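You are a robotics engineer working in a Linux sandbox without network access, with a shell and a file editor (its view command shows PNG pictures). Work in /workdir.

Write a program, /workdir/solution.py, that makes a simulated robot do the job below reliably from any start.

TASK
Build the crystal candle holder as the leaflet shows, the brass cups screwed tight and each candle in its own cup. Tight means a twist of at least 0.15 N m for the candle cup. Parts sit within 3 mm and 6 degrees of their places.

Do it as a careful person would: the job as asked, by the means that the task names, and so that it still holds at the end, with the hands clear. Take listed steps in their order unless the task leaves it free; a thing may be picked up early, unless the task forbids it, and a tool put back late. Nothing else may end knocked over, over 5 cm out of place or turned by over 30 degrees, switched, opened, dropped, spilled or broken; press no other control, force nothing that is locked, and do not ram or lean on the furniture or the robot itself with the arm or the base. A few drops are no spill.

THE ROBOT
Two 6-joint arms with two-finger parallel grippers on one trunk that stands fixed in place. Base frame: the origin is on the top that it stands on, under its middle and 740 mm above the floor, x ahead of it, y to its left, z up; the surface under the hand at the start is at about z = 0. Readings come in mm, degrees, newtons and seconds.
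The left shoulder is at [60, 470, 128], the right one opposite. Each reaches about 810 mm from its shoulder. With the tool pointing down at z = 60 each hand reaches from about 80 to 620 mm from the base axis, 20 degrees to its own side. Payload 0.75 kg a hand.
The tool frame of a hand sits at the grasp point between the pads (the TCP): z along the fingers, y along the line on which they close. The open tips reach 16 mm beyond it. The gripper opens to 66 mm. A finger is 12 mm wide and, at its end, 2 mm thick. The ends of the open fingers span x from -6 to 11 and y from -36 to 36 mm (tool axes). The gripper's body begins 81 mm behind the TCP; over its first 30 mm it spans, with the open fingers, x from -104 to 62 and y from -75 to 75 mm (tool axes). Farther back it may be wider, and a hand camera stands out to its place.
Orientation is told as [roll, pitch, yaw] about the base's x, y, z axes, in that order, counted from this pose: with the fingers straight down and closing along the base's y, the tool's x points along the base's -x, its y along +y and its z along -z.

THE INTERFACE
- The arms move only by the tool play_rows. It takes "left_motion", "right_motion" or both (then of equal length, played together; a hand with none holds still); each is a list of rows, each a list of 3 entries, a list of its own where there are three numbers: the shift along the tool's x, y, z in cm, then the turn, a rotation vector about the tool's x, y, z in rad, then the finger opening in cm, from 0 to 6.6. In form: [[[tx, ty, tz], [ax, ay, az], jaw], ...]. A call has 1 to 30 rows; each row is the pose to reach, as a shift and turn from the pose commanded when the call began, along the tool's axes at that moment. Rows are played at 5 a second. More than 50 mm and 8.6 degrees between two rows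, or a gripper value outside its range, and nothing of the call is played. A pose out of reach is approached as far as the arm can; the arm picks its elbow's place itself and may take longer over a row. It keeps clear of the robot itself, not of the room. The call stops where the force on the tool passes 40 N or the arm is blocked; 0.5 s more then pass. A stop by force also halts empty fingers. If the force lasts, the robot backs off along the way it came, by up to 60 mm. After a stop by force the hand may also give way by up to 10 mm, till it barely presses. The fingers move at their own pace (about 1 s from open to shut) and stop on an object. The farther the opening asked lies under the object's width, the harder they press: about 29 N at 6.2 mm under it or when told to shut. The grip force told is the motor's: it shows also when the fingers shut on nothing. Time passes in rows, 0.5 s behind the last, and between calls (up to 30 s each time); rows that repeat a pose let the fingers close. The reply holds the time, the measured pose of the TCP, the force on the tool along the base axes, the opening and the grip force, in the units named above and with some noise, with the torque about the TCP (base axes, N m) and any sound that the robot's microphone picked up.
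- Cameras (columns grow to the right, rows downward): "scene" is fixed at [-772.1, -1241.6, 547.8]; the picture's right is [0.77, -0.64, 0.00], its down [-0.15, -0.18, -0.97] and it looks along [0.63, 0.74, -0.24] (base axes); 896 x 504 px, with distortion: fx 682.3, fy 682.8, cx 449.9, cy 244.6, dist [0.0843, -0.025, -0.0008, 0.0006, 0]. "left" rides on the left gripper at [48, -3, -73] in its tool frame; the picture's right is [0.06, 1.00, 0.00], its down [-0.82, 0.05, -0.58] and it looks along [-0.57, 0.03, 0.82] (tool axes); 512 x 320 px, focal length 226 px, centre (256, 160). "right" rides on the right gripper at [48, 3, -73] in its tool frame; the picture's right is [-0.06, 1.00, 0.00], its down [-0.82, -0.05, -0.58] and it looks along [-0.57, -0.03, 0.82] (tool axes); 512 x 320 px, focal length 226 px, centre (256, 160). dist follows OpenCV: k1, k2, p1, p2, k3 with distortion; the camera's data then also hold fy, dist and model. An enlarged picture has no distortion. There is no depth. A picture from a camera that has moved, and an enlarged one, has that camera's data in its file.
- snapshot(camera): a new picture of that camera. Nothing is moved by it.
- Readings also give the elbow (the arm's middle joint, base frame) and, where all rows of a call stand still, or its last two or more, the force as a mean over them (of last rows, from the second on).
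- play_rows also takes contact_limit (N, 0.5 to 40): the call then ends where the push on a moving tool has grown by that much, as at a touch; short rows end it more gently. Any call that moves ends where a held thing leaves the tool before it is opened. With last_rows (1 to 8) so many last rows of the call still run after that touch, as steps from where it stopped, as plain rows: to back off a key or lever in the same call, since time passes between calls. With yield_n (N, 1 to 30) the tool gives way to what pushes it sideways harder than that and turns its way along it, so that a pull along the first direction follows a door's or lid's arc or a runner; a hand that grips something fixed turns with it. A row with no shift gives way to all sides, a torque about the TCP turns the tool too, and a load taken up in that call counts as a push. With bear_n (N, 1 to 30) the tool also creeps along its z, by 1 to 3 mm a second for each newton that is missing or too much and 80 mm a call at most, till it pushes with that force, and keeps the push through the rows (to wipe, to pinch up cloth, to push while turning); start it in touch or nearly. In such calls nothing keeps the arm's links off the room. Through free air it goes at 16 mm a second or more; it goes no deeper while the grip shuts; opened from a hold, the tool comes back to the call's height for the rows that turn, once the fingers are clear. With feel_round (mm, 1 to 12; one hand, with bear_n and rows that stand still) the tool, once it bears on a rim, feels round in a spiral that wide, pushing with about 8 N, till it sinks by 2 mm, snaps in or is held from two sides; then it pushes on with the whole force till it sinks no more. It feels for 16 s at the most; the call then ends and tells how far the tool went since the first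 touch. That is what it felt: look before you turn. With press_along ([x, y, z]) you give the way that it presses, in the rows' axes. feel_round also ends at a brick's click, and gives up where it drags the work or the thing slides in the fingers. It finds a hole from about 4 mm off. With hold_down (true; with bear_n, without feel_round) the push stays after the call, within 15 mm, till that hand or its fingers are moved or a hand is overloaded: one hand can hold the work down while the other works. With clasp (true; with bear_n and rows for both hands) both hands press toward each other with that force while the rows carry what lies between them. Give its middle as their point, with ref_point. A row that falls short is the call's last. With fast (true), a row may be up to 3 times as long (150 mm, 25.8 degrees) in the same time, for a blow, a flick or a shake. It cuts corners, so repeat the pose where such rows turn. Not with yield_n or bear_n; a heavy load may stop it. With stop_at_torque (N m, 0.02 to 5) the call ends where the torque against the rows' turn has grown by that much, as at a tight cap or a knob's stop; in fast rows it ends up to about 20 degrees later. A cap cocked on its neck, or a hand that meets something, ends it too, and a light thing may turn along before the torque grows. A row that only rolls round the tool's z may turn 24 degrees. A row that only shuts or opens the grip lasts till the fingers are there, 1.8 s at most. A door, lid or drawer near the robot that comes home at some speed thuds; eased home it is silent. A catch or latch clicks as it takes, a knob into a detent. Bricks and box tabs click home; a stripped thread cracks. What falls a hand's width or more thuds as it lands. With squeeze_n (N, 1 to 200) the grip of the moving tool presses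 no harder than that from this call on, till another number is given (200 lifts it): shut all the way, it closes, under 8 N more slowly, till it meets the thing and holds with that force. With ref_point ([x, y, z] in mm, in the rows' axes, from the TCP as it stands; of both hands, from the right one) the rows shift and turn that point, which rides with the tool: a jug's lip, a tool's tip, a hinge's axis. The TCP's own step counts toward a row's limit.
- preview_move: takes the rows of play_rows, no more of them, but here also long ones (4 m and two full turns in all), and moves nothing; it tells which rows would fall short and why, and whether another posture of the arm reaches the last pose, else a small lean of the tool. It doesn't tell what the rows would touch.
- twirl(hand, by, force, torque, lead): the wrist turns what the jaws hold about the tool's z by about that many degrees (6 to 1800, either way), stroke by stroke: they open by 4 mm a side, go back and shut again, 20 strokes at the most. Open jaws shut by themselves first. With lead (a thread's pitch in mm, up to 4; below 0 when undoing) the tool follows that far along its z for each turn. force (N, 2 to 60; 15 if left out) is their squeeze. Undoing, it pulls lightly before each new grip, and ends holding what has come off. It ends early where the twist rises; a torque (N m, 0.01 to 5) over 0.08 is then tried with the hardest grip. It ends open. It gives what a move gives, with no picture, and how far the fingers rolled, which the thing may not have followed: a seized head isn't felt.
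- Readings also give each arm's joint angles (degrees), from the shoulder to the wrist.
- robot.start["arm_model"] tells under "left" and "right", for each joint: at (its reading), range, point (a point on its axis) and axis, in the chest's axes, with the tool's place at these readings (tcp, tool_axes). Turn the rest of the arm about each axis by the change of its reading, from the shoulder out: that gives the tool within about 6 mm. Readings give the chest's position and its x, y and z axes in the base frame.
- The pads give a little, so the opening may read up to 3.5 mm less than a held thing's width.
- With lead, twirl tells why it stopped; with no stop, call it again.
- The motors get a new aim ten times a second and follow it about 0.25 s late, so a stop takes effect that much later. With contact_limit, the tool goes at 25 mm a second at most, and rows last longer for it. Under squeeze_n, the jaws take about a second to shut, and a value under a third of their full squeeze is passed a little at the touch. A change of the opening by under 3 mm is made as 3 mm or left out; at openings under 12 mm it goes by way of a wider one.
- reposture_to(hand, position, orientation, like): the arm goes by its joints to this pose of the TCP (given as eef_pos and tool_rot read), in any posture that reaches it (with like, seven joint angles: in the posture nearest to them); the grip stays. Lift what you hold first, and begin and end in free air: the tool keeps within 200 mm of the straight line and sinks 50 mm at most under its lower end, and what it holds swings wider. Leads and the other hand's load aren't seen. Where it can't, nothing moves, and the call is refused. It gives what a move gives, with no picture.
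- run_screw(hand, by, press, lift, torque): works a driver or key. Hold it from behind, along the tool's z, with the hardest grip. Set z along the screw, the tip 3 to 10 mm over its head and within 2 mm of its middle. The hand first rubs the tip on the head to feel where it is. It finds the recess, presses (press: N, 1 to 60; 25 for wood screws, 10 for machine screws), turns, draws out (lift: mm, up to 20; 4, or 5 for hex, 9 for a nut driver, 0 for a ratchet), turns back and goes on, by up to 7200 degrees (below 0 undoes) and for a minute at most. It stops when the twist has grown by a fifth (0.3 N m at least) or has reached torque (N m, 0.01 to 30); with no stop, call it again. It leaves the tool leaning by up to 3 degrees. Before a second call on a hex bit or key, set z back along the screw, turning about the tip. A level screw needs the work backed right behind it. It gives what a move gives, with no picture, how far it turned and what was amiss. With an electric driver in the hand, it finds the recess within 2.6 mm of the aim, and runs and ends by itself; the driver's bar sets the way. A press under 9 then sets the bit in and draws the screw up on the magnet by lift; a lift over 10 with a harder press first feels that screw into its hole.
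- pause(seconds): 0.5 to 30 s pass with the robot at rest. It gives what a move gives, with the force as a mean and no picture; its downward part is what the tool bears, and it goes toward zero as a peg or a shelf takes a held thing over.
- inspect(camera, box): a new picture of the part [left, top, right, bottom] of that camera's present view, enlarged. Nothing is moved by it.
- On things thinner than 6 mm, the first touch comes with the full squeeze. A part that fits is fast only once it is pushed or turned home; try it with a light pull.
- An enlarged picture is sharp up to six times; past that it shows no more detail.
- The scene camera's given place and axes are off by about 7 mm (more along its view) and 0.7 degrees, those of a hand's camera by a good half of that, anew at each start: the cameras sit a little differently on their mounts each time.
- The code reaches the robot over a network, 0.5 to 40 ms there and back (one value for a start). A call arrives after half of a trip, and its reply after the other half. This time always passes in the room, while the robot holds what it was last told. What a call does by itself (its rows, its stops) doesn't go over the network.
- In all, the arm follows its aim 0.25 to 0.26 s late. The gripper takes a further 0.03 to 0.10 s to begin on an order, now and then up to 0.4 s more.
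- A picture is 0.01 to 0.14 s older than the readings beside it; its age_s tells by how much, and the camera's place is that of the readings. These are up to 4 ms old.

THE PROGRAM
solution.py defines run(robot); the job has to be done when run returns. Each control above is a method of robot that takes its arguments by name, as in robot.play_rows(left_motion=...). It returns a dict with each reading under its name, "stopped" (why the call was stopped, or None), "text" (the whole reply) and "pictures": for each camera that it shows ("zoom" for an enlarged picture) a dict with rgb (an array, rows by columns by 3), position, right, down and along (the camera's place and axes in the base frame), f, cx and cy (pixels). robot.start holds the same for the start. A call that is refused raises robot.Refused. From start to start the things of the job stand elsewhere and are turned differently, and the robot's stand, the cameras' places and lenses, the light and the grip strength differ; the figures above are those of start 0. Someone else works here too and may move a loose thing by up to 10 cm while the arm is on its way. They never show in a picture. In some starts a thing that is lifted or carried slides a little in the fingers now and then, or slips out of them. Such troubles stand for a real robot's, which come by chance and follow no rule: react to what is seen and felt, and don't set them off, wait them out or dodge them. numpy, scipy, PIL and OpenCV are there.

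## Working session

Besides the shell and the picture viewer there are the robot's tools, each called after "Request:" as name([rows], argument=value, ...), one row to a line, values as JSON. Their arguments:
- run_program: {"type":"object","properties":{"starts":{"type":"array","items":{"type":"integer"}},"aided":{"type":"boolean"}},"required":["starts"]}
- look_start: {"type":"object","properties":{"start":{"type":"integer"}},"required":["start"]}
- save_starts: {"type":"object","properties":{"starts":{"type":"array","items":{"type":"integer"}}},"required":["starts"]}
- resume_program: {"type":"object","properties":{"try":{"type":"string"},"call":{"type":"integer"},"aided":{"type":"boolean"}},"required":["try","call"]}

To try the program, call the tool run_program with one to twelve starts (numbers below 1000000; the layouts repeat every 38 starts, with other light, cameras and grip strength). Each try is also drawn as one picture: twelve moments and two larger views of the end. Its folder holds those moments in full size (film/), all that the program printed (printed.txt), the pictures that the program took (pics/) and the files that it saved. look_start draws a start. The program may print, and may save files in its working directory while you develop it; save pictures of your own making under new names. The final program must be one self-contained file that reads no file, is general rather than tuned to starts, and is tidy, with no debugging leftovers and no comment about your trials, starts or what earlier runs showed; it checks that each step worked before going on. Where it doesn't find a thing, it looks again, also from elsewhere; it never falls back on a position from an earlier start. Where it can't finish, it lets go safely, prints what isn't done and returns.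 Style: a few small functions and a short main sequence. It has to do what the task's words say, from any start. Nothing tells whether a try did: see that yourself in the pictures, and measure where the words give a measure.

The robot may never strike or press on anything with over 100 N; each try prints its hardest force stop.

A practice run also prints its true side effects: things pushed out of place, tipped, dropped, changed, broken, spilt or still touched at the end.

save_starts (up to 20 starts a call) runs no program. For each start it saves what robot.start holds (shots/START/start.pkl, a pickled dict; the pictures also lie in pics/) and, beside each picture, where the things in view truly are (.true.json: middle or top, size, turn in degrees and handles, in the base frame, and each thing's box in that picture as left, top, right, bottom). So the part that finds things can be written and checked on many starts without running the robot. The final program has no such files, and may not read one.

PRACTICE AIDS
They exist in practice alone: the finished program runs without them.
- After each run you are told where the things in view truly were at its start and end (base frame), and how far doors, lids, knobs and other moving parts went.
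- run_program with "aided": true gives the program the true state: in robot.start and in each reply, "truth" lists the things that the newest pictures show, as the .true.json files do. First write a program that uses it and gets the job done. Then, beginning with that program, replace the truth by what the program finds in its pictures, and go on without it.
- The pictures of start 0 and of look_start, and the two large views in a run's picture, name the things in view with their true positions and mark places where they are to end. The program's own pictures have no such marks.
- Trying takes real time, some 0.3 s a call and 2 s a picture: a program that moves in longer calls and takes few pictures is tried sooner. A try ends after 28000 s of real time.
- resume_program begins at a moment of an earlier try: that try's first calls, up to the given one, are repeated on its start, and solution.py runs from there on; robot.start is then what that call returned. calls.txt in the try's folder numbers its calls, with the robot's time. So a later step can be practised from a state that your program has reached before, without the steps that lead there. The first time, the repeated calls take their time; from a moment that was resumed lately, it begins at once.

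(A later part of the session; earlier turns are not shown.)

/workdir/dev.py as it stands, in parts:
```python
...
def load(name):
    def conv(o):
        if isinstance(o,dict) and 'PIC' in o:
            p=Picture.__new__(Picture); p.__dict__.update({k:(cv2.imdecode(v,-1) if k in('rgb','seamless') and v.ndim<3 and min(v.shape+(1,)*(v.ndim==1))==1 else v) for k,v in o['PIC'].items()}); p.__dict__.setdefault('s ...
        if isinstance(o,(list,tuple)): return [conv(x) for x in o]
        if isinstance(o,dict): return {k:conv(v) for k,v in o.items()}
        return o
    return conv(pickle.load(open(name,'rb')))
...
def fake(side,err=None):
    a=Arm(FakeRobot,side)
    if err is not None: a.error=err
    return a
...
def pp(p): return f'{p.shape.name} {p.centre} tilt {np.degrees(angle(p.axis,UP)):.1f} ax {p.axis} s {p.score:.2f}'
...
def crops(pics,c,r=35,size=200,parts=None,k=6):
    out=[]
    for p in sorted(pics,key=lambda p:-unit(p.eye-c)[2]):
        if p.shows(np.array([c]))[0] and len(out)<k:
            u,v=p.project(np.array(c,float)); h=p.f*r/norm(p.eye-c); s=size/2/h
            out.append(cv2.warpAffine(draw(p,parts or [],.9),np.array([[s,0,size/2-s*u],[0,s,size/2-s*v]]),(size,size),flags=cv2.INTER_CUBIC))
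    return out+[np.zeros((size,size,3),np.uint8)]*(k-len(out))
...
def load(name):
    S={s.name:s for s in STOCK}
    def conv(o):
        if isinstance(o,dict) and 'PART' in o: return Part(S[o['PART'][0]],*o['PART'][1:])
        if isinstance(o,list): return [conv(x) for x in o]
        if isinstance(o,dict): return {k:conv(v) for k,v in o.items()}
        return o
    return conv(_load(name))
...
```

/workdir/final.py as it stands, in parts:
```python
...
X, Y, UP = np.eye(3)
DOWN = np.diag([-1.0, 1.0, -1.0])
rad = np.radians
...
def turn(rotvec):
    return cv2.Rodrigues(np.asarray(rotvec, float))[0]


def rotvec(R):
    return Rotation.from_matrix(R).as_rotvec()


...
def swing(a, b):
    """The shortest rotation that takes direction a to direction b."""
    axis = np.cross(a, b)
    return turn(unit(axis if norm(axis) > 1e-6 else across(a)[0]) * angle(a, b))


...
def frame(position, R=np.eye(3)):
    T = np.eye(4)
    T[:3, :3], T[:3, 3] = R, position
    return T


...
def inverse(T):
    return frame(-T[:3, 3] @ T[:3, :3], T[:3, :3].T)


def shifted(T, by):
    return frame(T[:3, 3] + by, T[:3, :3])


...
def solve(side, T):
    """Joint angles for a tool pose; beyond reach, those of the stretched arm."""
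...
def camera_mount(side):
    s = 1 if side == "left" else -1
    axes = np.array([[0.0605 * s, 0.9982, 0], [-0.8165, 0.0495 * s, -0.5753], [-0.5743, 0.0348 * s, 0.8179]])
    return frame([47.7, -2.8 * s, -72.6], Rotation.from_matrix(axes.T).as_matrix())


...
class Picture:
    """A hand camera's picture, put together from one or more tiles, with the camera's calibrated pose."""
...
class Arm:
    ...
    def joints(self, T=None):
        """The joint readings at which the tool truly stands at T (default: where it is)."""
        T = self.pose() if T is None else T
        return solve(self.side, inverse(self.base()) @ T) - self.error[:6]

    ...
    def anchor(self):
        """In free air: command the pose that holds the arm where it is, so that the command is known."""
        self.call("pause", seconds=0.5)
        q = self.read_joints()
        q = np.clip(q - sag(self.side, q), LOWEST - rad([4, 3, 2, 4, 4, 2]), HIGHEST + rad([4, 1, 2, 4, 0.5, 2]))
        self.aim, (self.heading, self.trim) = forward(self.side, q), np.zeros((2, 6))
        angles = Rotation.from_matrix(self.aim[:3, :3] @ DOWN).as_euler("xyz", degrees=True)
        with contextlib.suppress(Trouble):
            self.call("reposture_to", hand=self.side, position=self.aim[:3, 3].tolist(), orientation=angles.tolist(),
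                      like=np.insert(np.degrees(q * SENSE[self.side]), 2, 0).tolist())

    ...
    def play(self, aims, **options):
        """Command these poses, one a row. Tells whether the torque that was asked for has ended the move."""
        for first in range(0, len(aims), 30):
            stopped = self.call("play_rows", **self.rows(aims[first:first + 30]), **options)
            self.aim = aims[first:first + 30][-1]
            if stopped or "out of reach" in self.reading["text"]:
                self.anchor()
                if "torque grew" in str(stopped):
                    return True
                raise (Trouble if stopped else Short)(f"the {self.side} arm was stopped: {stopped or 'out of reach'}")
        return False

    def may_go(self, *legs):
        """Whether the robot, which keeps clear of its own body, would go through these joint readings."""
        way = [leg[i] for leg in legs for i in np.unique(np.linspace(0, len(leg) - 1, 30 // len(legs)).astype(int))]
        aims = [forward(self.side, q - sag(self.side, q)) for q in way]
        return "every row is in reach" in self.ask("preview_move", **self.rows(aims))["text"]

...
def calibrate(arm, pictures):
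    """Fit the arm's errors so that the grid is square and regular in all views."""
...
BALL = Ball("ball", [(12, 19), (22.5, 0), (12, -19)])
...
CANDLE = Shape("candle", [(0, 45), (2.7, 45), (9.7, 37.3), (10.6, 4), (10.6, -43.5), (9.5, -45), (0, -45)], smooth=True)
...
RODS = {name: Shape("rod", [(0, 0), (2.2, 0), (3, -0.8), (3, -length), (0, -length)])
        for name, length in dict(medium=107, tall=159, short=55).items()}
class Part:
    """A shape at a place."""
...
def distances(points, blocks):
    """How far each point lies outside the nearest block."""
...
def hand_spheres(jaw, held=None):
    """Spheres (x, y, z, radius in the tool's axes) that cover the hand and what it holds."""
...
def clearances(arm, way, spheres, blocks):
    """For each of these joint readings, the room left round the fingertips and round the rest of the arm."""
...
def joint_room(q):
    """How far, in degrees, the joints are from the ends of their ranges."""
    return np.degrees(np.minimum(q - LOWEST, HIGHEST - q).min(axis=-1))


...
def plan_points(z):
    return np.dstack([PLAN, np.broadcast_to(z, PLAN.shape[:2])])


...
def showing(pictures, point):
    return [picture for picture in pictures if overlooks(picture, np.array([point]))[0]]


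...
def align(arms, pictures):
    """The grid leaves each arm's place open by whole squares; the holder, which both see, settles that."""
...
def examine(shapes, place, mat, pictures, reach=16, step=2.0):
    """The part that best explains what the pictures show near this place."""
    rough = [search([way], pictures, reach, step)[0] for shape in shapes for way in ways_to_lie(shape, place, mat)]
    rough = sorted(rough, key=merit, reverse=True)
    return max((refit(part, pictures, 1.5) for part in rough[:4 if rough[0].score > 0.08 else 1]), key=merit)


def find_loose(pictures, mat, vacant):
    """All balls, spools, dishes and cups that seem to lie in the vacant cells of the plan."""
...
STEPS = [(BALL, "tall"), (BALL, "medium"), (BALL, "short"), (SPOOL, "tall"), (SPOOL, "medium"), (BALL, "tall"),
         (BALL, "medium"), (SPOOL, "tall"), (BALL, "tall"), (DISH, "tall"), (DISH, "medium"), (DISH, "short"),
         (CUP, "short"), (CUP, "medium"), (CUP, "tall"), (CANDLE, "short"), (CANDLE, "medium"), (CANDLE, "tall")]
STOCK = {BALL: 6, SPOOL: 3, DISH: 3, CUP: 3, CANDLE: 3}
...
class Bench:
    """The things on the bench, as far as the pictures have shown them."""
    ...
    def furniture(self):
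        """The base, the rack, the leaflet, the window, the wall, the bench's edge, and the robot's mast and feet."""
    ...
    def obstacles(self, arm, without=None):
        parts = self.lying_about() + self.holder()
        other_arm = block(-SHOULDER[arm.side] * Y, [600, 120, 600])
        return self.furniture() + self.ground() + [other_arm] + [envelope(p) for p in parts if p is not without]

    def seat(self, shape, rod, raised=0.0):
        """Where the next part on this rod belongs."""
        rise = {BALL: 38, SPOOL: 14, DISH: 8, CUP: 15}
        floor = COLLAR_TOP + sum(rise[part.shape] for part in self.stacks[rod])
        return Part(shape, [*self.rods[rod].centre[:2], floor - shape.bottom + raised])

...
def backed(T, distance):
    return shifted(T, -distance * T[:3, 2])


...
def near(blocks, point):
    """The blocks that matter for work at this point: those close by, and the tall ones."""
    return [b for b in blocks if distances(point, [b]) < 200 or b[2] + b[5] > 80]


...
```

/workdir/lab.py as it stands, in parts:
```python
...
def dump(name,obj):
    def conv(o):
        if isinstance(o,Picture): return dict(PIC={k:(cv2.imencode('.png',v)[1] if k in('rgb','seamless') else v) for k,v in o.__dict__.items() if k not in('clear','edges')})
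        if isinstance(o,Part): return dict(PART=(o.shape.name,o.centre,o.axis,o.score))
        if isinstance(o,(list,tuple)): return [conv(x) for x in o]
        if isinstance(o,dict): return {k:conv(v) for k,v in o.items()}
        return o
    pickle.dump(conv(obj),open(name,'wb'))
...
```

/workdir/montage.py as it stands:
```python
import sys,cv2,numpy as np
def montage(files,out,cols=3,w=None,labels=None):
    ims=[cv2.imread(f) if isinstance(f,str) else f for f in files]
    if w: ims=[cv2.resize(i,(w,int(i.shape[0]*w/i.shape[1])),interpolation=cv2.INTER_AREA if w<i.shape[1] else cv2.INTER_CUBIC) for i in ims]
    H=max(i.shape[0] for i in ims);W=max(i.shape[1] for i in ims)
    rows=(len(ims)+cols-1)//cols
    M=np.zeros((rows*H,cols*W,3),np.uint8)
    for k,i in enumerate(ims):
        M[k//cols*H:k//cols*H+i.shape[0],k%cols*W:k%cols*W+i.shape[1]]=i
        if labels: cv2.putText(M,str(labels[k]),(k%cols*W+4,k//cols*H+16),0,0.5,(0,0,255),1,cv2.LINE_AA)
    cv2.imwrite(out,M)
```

Request:
run_program(starts=[333,334,335,336,337,338], aided=false)

```text
start 333: the program ran to its end; ended at 1802 s after 1596 calls; force stops 0; side effects: none; picture: runs/054_start333/film.png
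truly, at the start (base frame, mm): crystal ball middle [368.0, 400.0, 19.0], turned 53.0 degrees; spool spacer middle [262.0, 106.0, 16.0], turned -162.0 degrees; crystal ball middle [65.0, 300.0, 19.0], turned 15.0 degrees; drip dish middle [54.0, -117.0, 7.0], turned -117.0 degrees; green candle middle [220.0, -57.0, 59.0], turned -90.0 degrees; crystal ball middle [208.0, 375.0, 19.0], turned -121.0 degrees; spool spacer middle [292.0, 219.0, 16.0], turned -173.0 degrees; crystal ball middle [97.0, 172.0, 19.0], turned 162.0 degrees; spool spacer middle [422.0, 69.0, 16.0], turned -172.0 degrees; crystal ball middle [406.0, 314.0, 28.0], turned -33.0 degrees; drip dish middle [315.0, -180.0, 16.0], turned -90.0 degrees; cream candle middle [220.0, -102.0, 59.0], turned -90.0 degrees; crystal ball middle [139.0, 288.0, 19.0], turned -173.0 degrees; drip dish middle [465.0, -344.0, 7.0], turned -126.0 degrees; pink candle middle [220.0, -12.0, 59.0], turned -90.0 degrees; candle cup middle [99.0, -272.0, 17.0], turned 44.0 degrees
truly, at the end (base frame, mm): crystal ball middle [351.0, 125.0, 62.0], turned 167.0 degrees; spool spacer middle [351.0, 125.0, 88.0], turned 59.0 degrees; crystal ball middle [351.0, 25.0, 166.0], turned -30.0 degrees; drip dish middle [350.0, 125.0, 140.0], turned 31.0 degrees; green candle middle [350.0, 125.0, 201.0], turned 11.0 degrees; crystal ball middle [350.0, 25.0, 114.0], turned -6.0 degrees; spool spacer middle [351.0, 24.0, 88.0], turned 148.0 degrees; crystal ball middle [351.0, -74.0, 62.0], turned -159.0 degrees; spool spacer middle [351.0, 24.0, 140.0], turned 162.0 degrees; crystal ball middle [350.0, 25.0, 62.0], turned -94.0 degrees; drip dish middle [350.0, 25.0, 192.0], turned -15.0 degrees; cream candle middle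 [351.0, 25.0, 253.0], turned 15.0 degrees; crystal ball middle [351.0, 125.0, 114.0], turned 151.0 degrees; drip dish middle [351.0, -75.0, 88.0], turned -15.0 degrees; pink candle middle [351.0, -75.0, 149.0], turned 165.0 degrees; candle cup middle [351.0, 25.0, 210.0], turned 107.0 degrees
the left arm was stopped: stopped in row 5 (left hand): the held thing left the tool; the commanded pose is now the measured one
the right arm was stopped: stopped in row 4 (right hand): the held thing left the tool; the commanded pose is now the measured one

start 334: the program ran to its end; ended at 1639 s after 1345 calls; force stops 0; side effects: none; picture: runs/054_start334/film.png
truly, at the start (base frame, mm): crystal ball middle [131.0, 304.0, 28.0], turned -148.0 degrees; spool spacer middle [56.0, 69.0, 7.0], turned 68.0 degrees; crystal ball middle [127.0, 226.0, 28.0], turned -163.0 degrees; drip dish middle [188.0, -250.0, 16.0], turned -123.0 degrees; green candle middle [170.0, -57.0, 59.0], turned -90.0 degrees; crystal ball middle [224.0, 435.0, 19.0], turned -157.0 degrees; spool spacer middle [109.0, -142.0, 7.0], turned 99.0 degrees; crystal ball middle [210.0, 126.0, 28.0], turned -123.0 degrees; spool spacer middle [318.0, 300.0, 16.0], turned 75.0 degrees; crystal ball middle [376.0, 309.0, 28.0], turned 170.0 degrees; drip dish middle [89.0, -241.0, 7.0], turned -78.0 degrees; cream candle middle [170.0, -102.0, 59.0], turned -90.0 degrees; crystal ball middle [268.0, 215.0, 28.0], turned 13.0 degrees; drip dish middle [350.0, -180.0, 16.0], turned -90.0 degrees; pink candle middle [170.0, -12.0, 59.0], turned -90.0 degrees; candle cup middle [459.0, -262.0, 17.0], turned -35.0 degrees
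truly, at the end (base frame, mm): crystal ball middle [300.0, -74.0, 62.0], turned -13.0 degrees; spool spacer middle [302.0, 125.0, 88.0], turned -160.0 degrees; crystal ball middle [301.0, 25.0, 114.0], turned -179.0 degrees; drip dish middle [302.0, 25.0, 192.0], turned 72.0 degrees; green candle middle [301.0, 125.0, 201.0], turned 10.0 degrees; crystal ball middle [301.0, 26.0, 166.0], turned 54.0 degrees; spool spacer middle [301.0, 26.0, 140.0], turned 129.0 degrees; crystal ball middle [301.0, 125.0, 114.0], turned -169.0 degrees; spool spacer middle [300.0, 25.0, 88.0], turned -151.0 degrees; crystal ball middle [301.0, 25.0, 62.0], turned -85.0 degrees; drip dish middle [301.0, 125.0, 140.0], turned 175.0 degrees; cream candle middle [301.0, 25.0, 253.0], turned 25.0 degrees; crystal ball middle [302.0, 125.0, 62.0], turned 89.0 degrees; drip dish middle [301.0, -74.0, 88.0], turned -150.0 degrees; pink candle middle [300.0, -75.0, 149.0], turned 165.0 degrees; candle cup middle [301.0, 125.0, 158.0], turned -94.0 degrees
a spool is not where it was seen

start 335: the program ran to its end; ended at 1799 s after 1581 calls; force stops 0; side effects: none; picture: runs/054_start335/film.png
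truly, at the start (base frame, mm): crystal ball middle [207.0, 320.0, 28.0], turned -59.0 degrees; spool spacer middle [224.0, 123.0, 16.0], turned -166.0 degrees; crystal ball middle [234.0, 456.0, 19.0], turned -143.0 degrees; drip dish middle [186.0, -122.0, 16.0], turned -4.0 degrees; green candle middle [170.0, -7.0, 59.0], turned -90.0 degrees; crystal ball middle [72.0, 213.0, 19.0], turned -22.0 degrees; spool spacer middle [117.0, 311.0, 12.0], turned 130.0 degrees; crystal ball middle [502.0, 409.0, 19.0], turned -73.0 degrees; spool spacer middle [210.0, 187.0, 16.0], turned 36.0 degrees; crystal ball middle [-24.0, 323.0, 19.0], turned 40.0 degrees; drip dish middle [467.0, -241.0, 7.0], turned 117.0 degrees; cream candle middle [170.0, -52.0, 59.0], turned -90.0 degrees; crystal ball middle [456.0, 330.0, 19.0], turned -119.0 degrees; drip dish middle [345.0, -113.0, 16.0], turned -2.0 degrees; pink candle middle [170.0, 38.0, 59.0], turned -90.0 degrees; candle cup middle [147.0, -209.0, 26.0], turned 52.0 degrees
truly, at the end (base frame, mm): crystal ball middle [303.0, 174.0, 62.0], turned -145.0 degrees; spool spacer middle [302.0, 73.0, 140.0], turned -176.0 degrees; crystal ball middle [302.0, 174.0, 114.0], turned 66.0 degrees; drip dish middle [303.0, 174.0, 140.0], turned 170.0 degrees; green candle middle [302.0, 174.0, 201.0], turned 10.0 degrees; crystal ball middle [302.0, 74.0, 114.0], turned 151.0 degrees; spool spacer middle [303.0, 74.0, 88.0], turned -59.0 degrees; crystal ball middle [303.0, 74.0, 62.0], turned 167.0 degrees; spool spacer middle [303.0, 173.0, 88.0], turned 15.0 degrees; crystal ball middle [303.0, 74.0, 166.0], turned -85.0 degrees; drip dish middle [303.0, 74.0, 192.0], turned 101.0 degrees; cream candle middle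 [302.0, 74.0, 253.0], turned -105.0 degrees; crystal ball middle [302.0, -26.0, 62.0], turned -25.0 degrees; drip dish middle [302.0, -26.0, 88.0], turned -10.0 degrees; pink candle middle [302.0, -26.0, 149.0], turned 165.0 degrees; candle cup middle [302.0, 174.0, 158.0], turned 82.0 degrees
a spool is not where it was seen
the right arm was stopped: stopped in row 1 (right hand): the held thing left the tool; the commanded pose is now the measured one

start 336: the program ran to its end; ended at 1380 s after 1148 calls; force stops 0; side effects: none; picture: runs/054_start336/film.png
truly, at the start (base frame, mm): crystal ball middle [272.0, 415.0, 19.0], turned 16.0 degrees; spool spacer middle [325.0, -190.0, 16.0], turned 13.0 degrees; crystal ball middle [307.0, 332.0, 28.0], turned 130.0 degrees; drip dish middle [262.0, -262.0, 16.0], turned -75.0 degrees; green candle middle [220.0, -57.0, 59.0], turned -90.0 degrees; crystal ball middle [74.0, 169.0, 19.0], turned -4.0 degrees; spool spacer middle [228.0, 303.0, 16.0], turned -162.0 degrees; crystal ball middle [83.0, 98.0, 19.0], turned -14.0 degrees; spool spacer middle [222.0, 216.0, 16.0], turned -130.0 degrees; crystal ball middle [462.0, 377.0, 19.0], turned 144.0 degrees; drip dish middle [179.0, -274.0, 16.0], turned 40.0 degrees; cream candle middle [220.0, -102.0, 59.0], turned -90.0 degrees; crystal ball middle [219.0, 122.0, 28.0], turned -20.0 degrees; drip dish middle [387.0, -213.0, 16.0], turned -2.0 degrees; pink candle middle [220.0, -12.0, 59.0], turned -90.0 degrees; candle cup middle [115.0, -62.0, 17.0], turned 147.0 degrees
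truly, at the end (base frame, mm): crystal ball middle [352.0, 125.0, 114.0], turned 1.0 degrees; crystal ball middle [351.0, 24.0, 62.0], turned 60.0 degrees; drip dish middle [351.0, -75.0, 88.0], turned -84.0 degrees; green candle middle [351.0, 124.0, 201.0], turned 11.0 degrees; crystal ball middle [351.0, 24.0, 166.0], turned -20.0 degrees; crystal ball middle [352.0, 124.0, 62.0], turned -170.0 degrees; crystal ball middle [352.0, 25.0, 114.0], turned -131.0 degrees; drip dish middle [351.0, 24.0, 192.0], turned 125.0 degrees; cream candle middle [351.0, 25.0, 253.0], turned 16.0 degrees; crystal ball middle [351.0, -75.0, 62.0], turned -100.0 degrees; drip dish middle [352.0, 125.0, 140.0], turned -122.0 degrees; pink candle middle [351.0, -75.0, 149.0], turned 165.0 degrees; candle cup middle [351.0, -75.0, 106.0], turned -174.0 degrees; candle cup middle [351.0, 25.0, 210.0], turned 120.0 degrees; candle cup middle [352.0, 125.0, 158.0], turned 0.0 degrees

start 337: the program ran to its end; ended at 1660 s after 1419 calls; force stops 0; side effects: none; picture: runs/054_start337/film.png
truly, at the start (base frame, mm): crystal ball middle [71.0, 269.0, 19.0], turned -85.0 degrees; spool spacer middle [119.0, -9.0, 7.0], turned 105.0 degrees; crystal ball middle [350.0, 270.0, 28.0], turned 17.0 degrees; drip dish middle [318.0, -206.0, 16.0], turned -72.0 degrees; green candle middle [270.0, -7.0, 59.0], turned -90.0 degrees; crystal ball middle [549.0, 432.0, 19.0], turned -137.0 degrees; spool spacer middle [304.0, 146.0, 16.0], turned -152.0 degrees; crystal ball middle [103.0, 144.0, 19.0], turned -39.0 degrees; spool spacer middle [285.0, 444.0, 7.0], turned 162.0 degrees; crystal ball middle [183.0, 369.0, 19.0], turned 113.0 degrees; drip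 dish middle [365.0, -130.0, 16.0], turned -90.0 degrees; cream candle middle [270.0, -52.0, 59.0], turned -90.0 degrees; crystal ball middle [404.0, 442.0, 19.0], turned 66.0 degrees; drip dish middle [450.0, -130.0, 16.0], turned -90.0 degrees; pink candle middle [270.0, 38.0, 59.0], turned -90.0 degrees; candle cup middle [250.0, -195.0, 26.0], turned 103.0 degrees
truly, at the end (base frame, mm): crystal ball middle [401.0, 176.0, 114.0], turned -101.0 degrees; spool spacer middle [399.0, 76.0, 140.0], turned 144.0 degrees; crystal ball middle [400.0, -24.0, 62.0], turned -25.0 degrees; drip dish middle [400.0, 76.0, 192.0], turned -135.0 degrees; green candle middle [400.0, 176.0, 201.0], turned 10.0 degrees; crystal ball middle [400.0, 76.0, 114.0], turned -82.0 degrees; spool spacer middle [399.0, 76.0, 88.0], turned 119.0 degrees; crystal ball middle [400.0, 76.0, 62.0], turned 105.0 degrees; spool spacer middle [400.0, 176.0, 88.0], turned 42.0 degrees; crystal ball middle [400.0, 76.0, 166.0], turned -38.0 degrees; drip dish middle [400.0, 176.0, 140.0], turned -26.0 degrees; cream candle middle [400.0, 76.0, 253.0], turned -104.0 degrees; crystal ball middle [400.0, 176.0, 62.0], turned -120.0 degrees; drip dish middle [400.0, -24.0, 88.0], turned -41.0 degrees; pink candle middle [400.0, -24.0, 149.0], turned -90.0 degrees; candle cup middle [400.0, -24.0, 106.0], turned 159.0 degrees
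a spool is not where it was seen

start 338: the program ran to its end; ended at 2022 s after 2198 calls; force stops 0; side effects: none; picture: runs/054_start338/film.png
truly, at the start (base frame, mm): crystal ball middle [285.0, 422.0, 19.0], turned -9.0 degrees; spool spacer middle [321.0, 187.0, 16.0], turned 65.0 degrees; crystal ball middle [555.0, 339.0, 19.0], turned -1.0 degrees; drip dish middle [280.0, -130.0, 16.0], turned -90.0 degrees; green candle middle [270.0, -7.0, 59.0], turned -90.0 degrees; crystal ball middle [395.0, 486.0, 19.0], turned 107.0 degrees; spool spacer middle [126.0, 323.0, 7.0], turned 24.0 degrees; crystal ball middle [452.0, 292.0, 28.0], turned 77.0 degrees; spool spacer middle [162.0, 152.0, 7.0], turned -137.0 degrees; crystal ball middle [315.0, 103.0, 28.0], turned -11.0 degrees; drip dish middle [123.0, -174.0, 7.0], turned -96.0 degrees; cream candle middle [270.0, -52.0, 59.0], turned -90.0 degrees; crystal ball middle [129.0, 227.0, 19.0], turned 81.0 degrees; drip dish middle [437.0, -137.0, 16.0], turned 118.0 degrees; pink candle middle [270.0, 38.0, 59.0], turned -90.0 degrees; candle cup middle [119.0, 19.0, 17.0], turned -1.0 degrees
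truly, at the end (base frame, mm): crystal ball middle [503.0, 66.0, 29.0], turned -50.0 degrees; spool spacer middle [401.0, 74.0, 88.0], turned 75.0 degrees; crystal ball middle [400.0, 74.0, 62.0], turned 52.0 degrees; drip dish middle [280.0, -130.0, 16.0], turned -90.0 degrees; green candle middle [270.0, -7.0, 59.0], turned -90.0 degrees; crystal ball middle [400.0, 74.0, 114.0], turned 59.0 degrees; crystal ball middle [401.0, 174.0, 62.0], turned 178.0 degrees; spool spacer middle [401.0, 74.0, 140.0], turned -90.0 degrees; crystal ball middle [401.0, 174.0, 114.0], turned 134.0 degrees; drip dish middle [123.0, -174.0, 7.0], turned -96.0 degrees; cream candle middle [270.0, -52.0, 59.0], turned -90.0 degrees; crystal ball middle [400.0, -26.0, 62.0], turned 4.0 degrees; drip dish middle [437.0, -137.0, 16.0], turned 118.0 degrees; pink candle middle [270.0, 38.0, 59.0], turned -90.0 degrees; candle cup middle [119.0, 19.0, 17.0], turned -1.0 degrees; candle cup middle [365.0, -166.0, 26.0], turned -173.0 degrees
the left arm was stopped: stopped in row 12 (left hand): the held thing left the tool; the commanded pose is now the measured one
no ball is within reach
no ball is within reach
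no ball is within reach
no ball is within reach
no ball is within reach
no ball is within reach
no ball is within reach
no ball is within reach
the ball could not be put on the tall rod
Not done: ball on the tall rod, dish on the tall rod, dish on the medium rod, dish on the short rod, cup on the short rod, cup on the medium rod, cup on the tall rod, candle on the short rod, candle on the medium rod, candle on the tall rod
```

```bash
cd /workdir; cmp solution.py final.py && echo same; ls runs/054_start338/film; awk '$1<=620 {print $1, $2, $4}' runs/054_start338/calls.txt | awk '{if($3!=p){if(p!="")printf "%s(%ss):%s x%d, ", s,t,p,c; s=$1;t=$2;c=0;p=$3} c++} END{print s":"p" x"c}' | sed 's/preview_move/PV/g;s/play_rows/PL/g;s/reposture_to/RP/g;s/pause x1/pa/g;s/inspect/INS/g' | tr ',' '\n' | awk -F'[(]' '$1+0>=370 && $1+0<470' | tr '\n' ','
```

```text
same
00_0s.png
01_37s.png
02_117s.png
03_179s.png
04_290s.png
05_409s.png
06_657s.png
07_950s.png
08_1187s.png
09_1391s.png
10_1736s.png
11_2022s.png
 370(476.7s):PL x1, 371(476.7s):PV x1, 372(481.7s):PL x1, 373(482.7s):pa, 374(482.7s):INS x6, 380(482.8s):PV x1, 381(485.7s):PL x1, 382(486.7s):pa, 383(486.8s):INS x6, 389(486.9s):PV x1, 390(490.6s):PL x1, 391(491.6s):pa, 392(491.6s):INS x6, 398(491.8s):PV x1, 399(494.7s):PL x1, 400(495.7s):pa, 401(495.7s):INS x6, 407(495.8s):PV x1, 408(498.1s):PL x1, 409(499.2s):pa, 410(499.2s):INS x6, 416(499.3s):PV x1, 417(501.8s):PL x1, 418(502.8s):pa, 419(502.8s):INS x6, 425(502.9s):PV x1, 426(505.3s):PL x1, 427(506.3s):pa, 428(506.3s):INS x6, 434(506.4s):PV x1, 435(508.7s):PL x1, 436(509.7s):pa, 437(509.8s):INS x6, 443(509.9s):PV x1, 444(514.0s):PL x1, 445(515.0s):pa, 446(515.0s):INS x6, 452(515.1s):PV x1, 453(518.3s):PL x1, 454(519.3s):pa, 455(519.3s):INS x6, 461(519.4s):PV x1, 462(522.4s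):PL x1, 463(522.4s):PV x1, 464(525.7s):PL x1, 465(526.7s):pa, 466(526.7s):INS x6,
```

View /workdir/runs/054_start338/film.png

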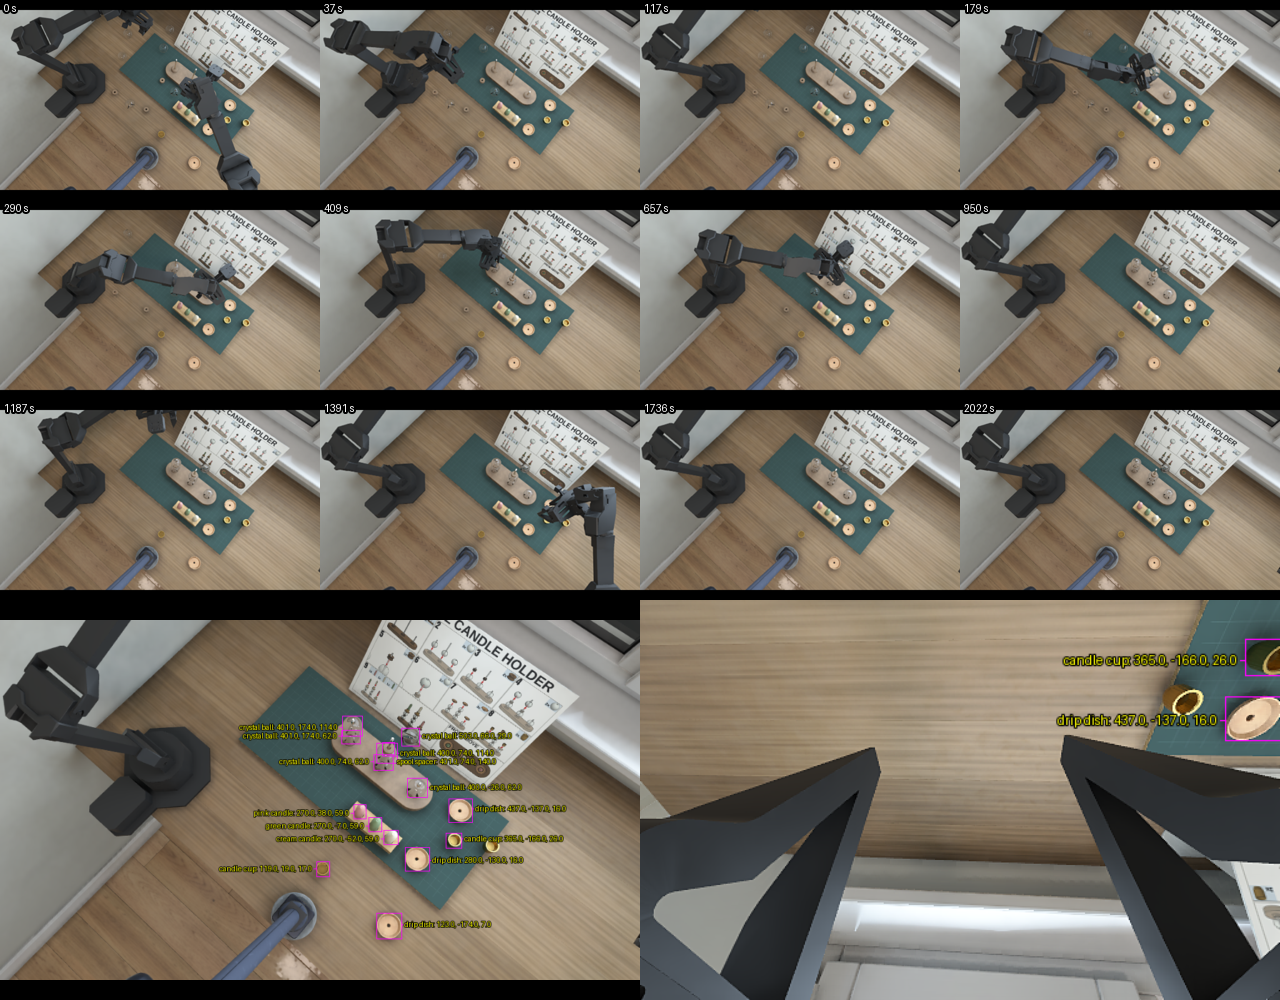

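```bash
cd /workdir; cat > t22.py <<'E'
from dev import *
d='runs/054_start338/pics/'
fs=sorted((f for f in os.listdir(d) if f.endswith('zoom.json')),key=lambda f:int(f.split('_')[0]))
J=[(f,json.load(open(d+f))) for f in fs]
G=[list(g) for k,g in itertools.groupby(J,key=lambda e:tuple(np.round(e[1]['position'],-0)//3))]
G=[g for g in G if len(g)==6]
print(len(G),[int(g[0][0].split('_')[0]) for g in G][:62])
def pic(g,arm):
    tiles=[dict(j,rgb=cv2.imread(d+f[:-5]+'.png')[...,::-1]) for f,j in g]
    t=tiles[0]; axes=Rotation.from_matrix(np.c_[t['right'],t['down'],t['along']]).as_matrix()
    q=solve(arm.side,frame(t['position'],axes)@inverse(camera_mount(arm.side)))
    arm.read_joints=lambda:q; arm.width=lambda:66.
    return Picture(arm,tiles)
arms=[fake('left'),fake('right')]
V=[[pic(g,a) for g in G[i*9:i*9+9]] for i,a in enumerate(arms)]
for a,v in zip(arms,V): calibrate(a,v)
align(arms,sum(V,[])); B=Bench(sum(V,[]))
print('origin',B.origin,'leaflet',B.leaflet[:3,3],np.degrees(rotvec(B.leaflet[:3,:3])),'mat',B.mat)
out=[]
for k in (0,1,2):
    gs=G[18+20*k:38+20*k]; pics=[pic(g,arms[i>=10]) for i,g in enumerate(gs)]
    print(k,[tuple(p.eye.round()[:2].astype(int).tolist()) for p in pics[8:12]])
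    c=np.array([503,66,29.])+B.origin*[1,1,0]-[400,74,0]
    print('  dist to furniture',distances(c,B.furniture()),'vacant',distances(np.r_[c[:2],22],B.furniture()),'views',len(showing(pics,[*c[:2],20])))
    print('  examine',pp(examine([BALL],c[:2],B.mat,showing(pics,[*c[:2],20]))))
    vacant = distances(plan_points(22.0), B.furniture()) > 10
    for p in find_loose(pics,B.mat,vacant):
        if p.shape is BALL: print('    ',pp(p),distances(p.centre,B.furniture()).round(1))
    out.append(np.hstack(crops(pics,c,r=50)))
cv2.imwrite('v/m.png',np.vstack(out))
pickle.dump(dict(err=[a.error for a in arms],origin=B.origin,leaflet=B.leaflet,mat=B.mat,slots=[s.centre for s in B.slots],rods={k:r.centre for k,r in B.rods.items()},seen=[(p.shape.name,p.centre,p.axis,p.score) for p in B.seen]),open('b338.pkl','wb'))
E
time timeout 400 python t22.py
```

```text
195 [16, 24, 33, 41, 50, 58, 67, 75, 84, 94, 103, 111, 120, 128, 137, 145, 154, 162, 410, 420, 429, 438, 447, 456, 465, 474, 484, 493, 504, 513, 522, 531, 541, 550, 559, 568, 577, 586, 720, 729, 738, 747, 756, 765, 774, 783, 792, 802, 813, 822, 831, 840, 849, 858, 867, 876, 885, 915, 924, 933, 942, 951]
origin [403.09  74.11 201.76] leaflet [519.09  56.11   0.  ] [0. 0. 0.] mat [[ 230. -238.]
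 [ 496.  388.]]
0 [(239, 499), (177, 203), (236, -458), (224, -207)]
  dist to furniture 21.040362551952803 vacant 17.540362551952803 views 5
  examine ball [506.18  65.25  29.02] tilt 0.0 ax [0. 0. 1.] s 0.28
     ball [317.92 102.1   28.29] tilt 0.0 ax [0. 0. 1.] s 0.34 37.2
     ball [506.19  65.25  29.02] tilt 0.0 ax [0. 0. 1.] s 0.25 21.0
     ball [398.03 484.45  18.48] tilt 0.0 ax [0. 0. 1.] s 0.20 164.7
     ball [ -22.35 -385.62   19.  ] tilt 0.0 ax [0. 0. 1.] s 0.13 9.4
     ball [ -3.35 365.31  19.  ] tilt 0.0 ax [0. 0. 1.] s 0.12 17.4
1 [(254, 485), (197, 238), (222, -429), (186, -191)]
  dist to furniture 21.040362551952803 vacant 17.540362551952803 views 6
  examine ball [506.1   65.23  28.8 ] tilt 0.0 ax [0. 0. 1.] s 0.25
     ball [506.11  65.27  28.75] tilt 0.0 ax [0. 0. 1.] s 0.23 20.9
     ball [532.21 140.12  19.  ] tilt 0.0 ax [0. 0. 1.] s 0.12 -6.6
     ball [ -8.83 371.29  19.  ] tilt 0.0 ax [0. 0. 1.] s 0.11 15.3
2 [(205, 227), (217, -449), (169, -177), (339, -209)]
  dist to furniture 21.040362551952803 vacant 17.540362551952803 views 7
  examine ball [505.75  65.54  29.07] tilt 0.0 ax [0. 0. 1.] s 0.25
     ball [505.76  65.52  29.03] tilt 0.0 ax [0. 0. 1.] s 0.23 21.3
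     ball [ -2.85 361.27  19.  ] tilt 0.0 ax [0. 0. 1.] s 0.09 20.6
real	2m2.135s
user	1m56.349s
sys	0m1.767s
```

View /workdir/v/m.png

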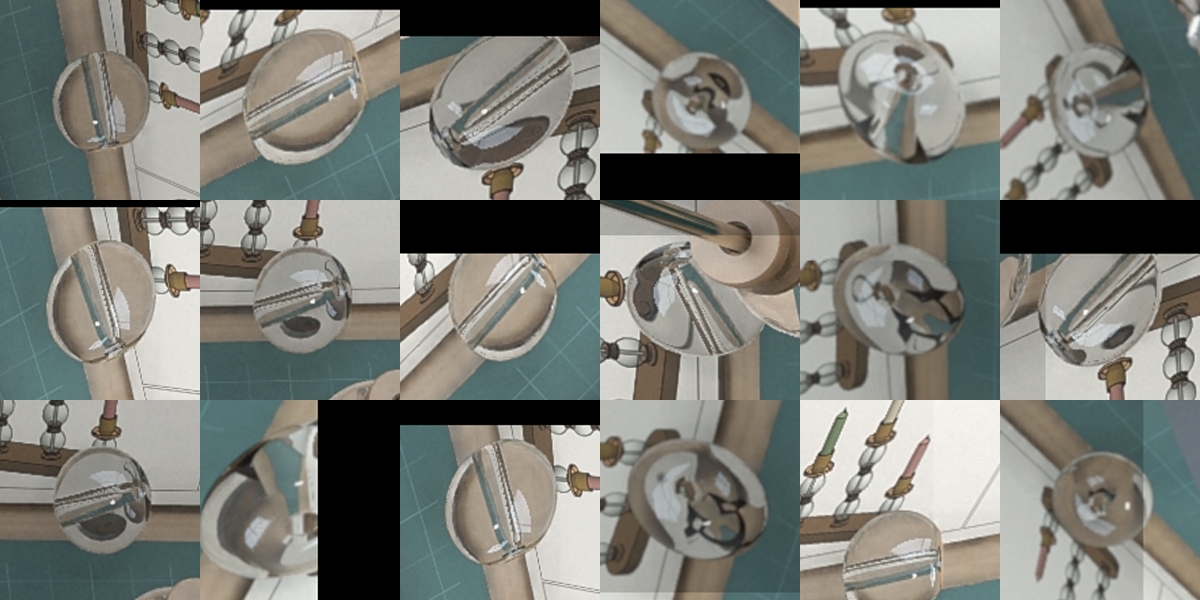

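```bash
cd /workdir; cat > t23.py <<'E'
from dev import *
D=pickle.load(open('b338.pkl','rb')); S={s.name:s for s in STOCK}
B=Bench.__new__(Bench); B.mat=D['mat']; B.origin=D['origin']; B.leaflet=D['leaflet']; B.slots=[Part(CANDLE,c) for c in D['slots']]
B.rods={k:Part(RODS[k],c) for k,c in D['rods'].items()}; B.stacks={k:[] for k in B.rods}; B.candles={}; B.seen=[]; B.setbacks=0
arms=[fake(s,e) for s,e in zip(('left','right'),D['err'])]
for sh,rod in STEPS[:5]: B.stacks[rod].append(B.seat(sh,rod))
c=np.array([506.,65.3,29])
def scan(tag):
    res=[]
    for arm in arms:
        blocks=near(B.obstacles(arm),c)
        for tilt in (0,8,16,24,32,40,48,56):
            for az in range(0,360,15) if tilt else [0]:
                z=turn(rad(az)*UP)@turn(rad(tilt)*Y)@(-UP)
                if joint_room(np.r_[arm.joints(frame(c-10*z,swing(-UP,z)@DOWN))[:3],0,1,0])<3: continue
                for roll in range(0,360,10):
                    R=swing(-UP,z)@turn(rad(roll)*UP)@DOWN
                    for depth in (6,11):
                        T=frame(c-depth*z,R); way=np.array([arm.joints(P) for P in (backed(T,65),backed(T,30),backed(T,12),T,shifted(T,35*UP))])
                        if joint_room(way).min()<3: continue
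                        t,r=(x.min() for x in clearances(arm,way,hand_spheres(59),blocks))
                        res.append((min(t-1,r-3),arm.side,tilt,az,roll,depth,round(t,1),round(r,1),R[:,2].round(2),R[:,1].round(2)))
    res.sort(key=lambda e:-e[0]); print(tag,len(res),sum(e[0]>0 for e in res))
    for e in res[:7]: print('  ',*e[1:])
scan('after the drop')
for sh,rod in STEPS[5:8]: B.stacks[rod].append(B.seat(sh,rod))
scan('at the end')
E
time timeout 200 python t23.py
```

```text
after the drop 5285 35
   left 16 135 30 11 5.2 6.8 [ 0.19 -0.19 -0.96] [-0.47  0.84 -0.27]
   right 32 225 0 11 3.6 7.3 [ 0.37  0.37 -0.85] [-0.08  0.92  0.37]
   right 32 225 170 11 3.3 9.2 [ 0.37  0.37 -0.85] [-0.09 -0.9  -0.43]
   left 24 120 350 11 3.5 5.3 [ 0.2  -0.35 -0.91] [ 0.21  0.93 -0.31]
   left 24 150 170 11 3.4 5.3 [ 0.35 -0.2  -0.91] [-0.2  -0.97  0.14]
   left 16 180 200 11 3.1 7.2 [ 0.28 -0.   -0.96] [ 0.33 -0.94  0.09]
   left 24 105 180 11 3.0 7.2 [ 0.11 -0.39 -0.91] [-0.02 -0.92  0.39]
at the end 5285 5
   right 32 225 180 11 2.9 6.9 [ 0.37  0.37 -0.85] [ 0.08 -0.92 -0.37]
   right 32 240 0 11 2.3 7.5 [ 0.26  0.46 -0.85] [-0.07  0.89  0.46]
   right 32 240 10 11 1.6 5.8 [ 0.26  0.46 -0.85] [-0.23  0.88  0.41]
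   right 32 240 180 11 1.4 8.6 [ 0.26  0.46 -0.85] [ 0.07 -0.89 -0.46]
   right 32 240 0 6 1.2 4.4 [ 0.26  0.46 -0.85] [-0.07  0.89  0.46]
   right 32 255 180 11 0.9 6.8 [ 0.14  0.51 -0.85] [ 0.04 -0.86 -0.51]
   right 40 225 170 11 0.8 3.6 [ 0.45  0.45 -0.77] [-0.04 -0.85 -0.53]
real	0m24.733s
user	0m24.296s
sys	0m0.100s
```

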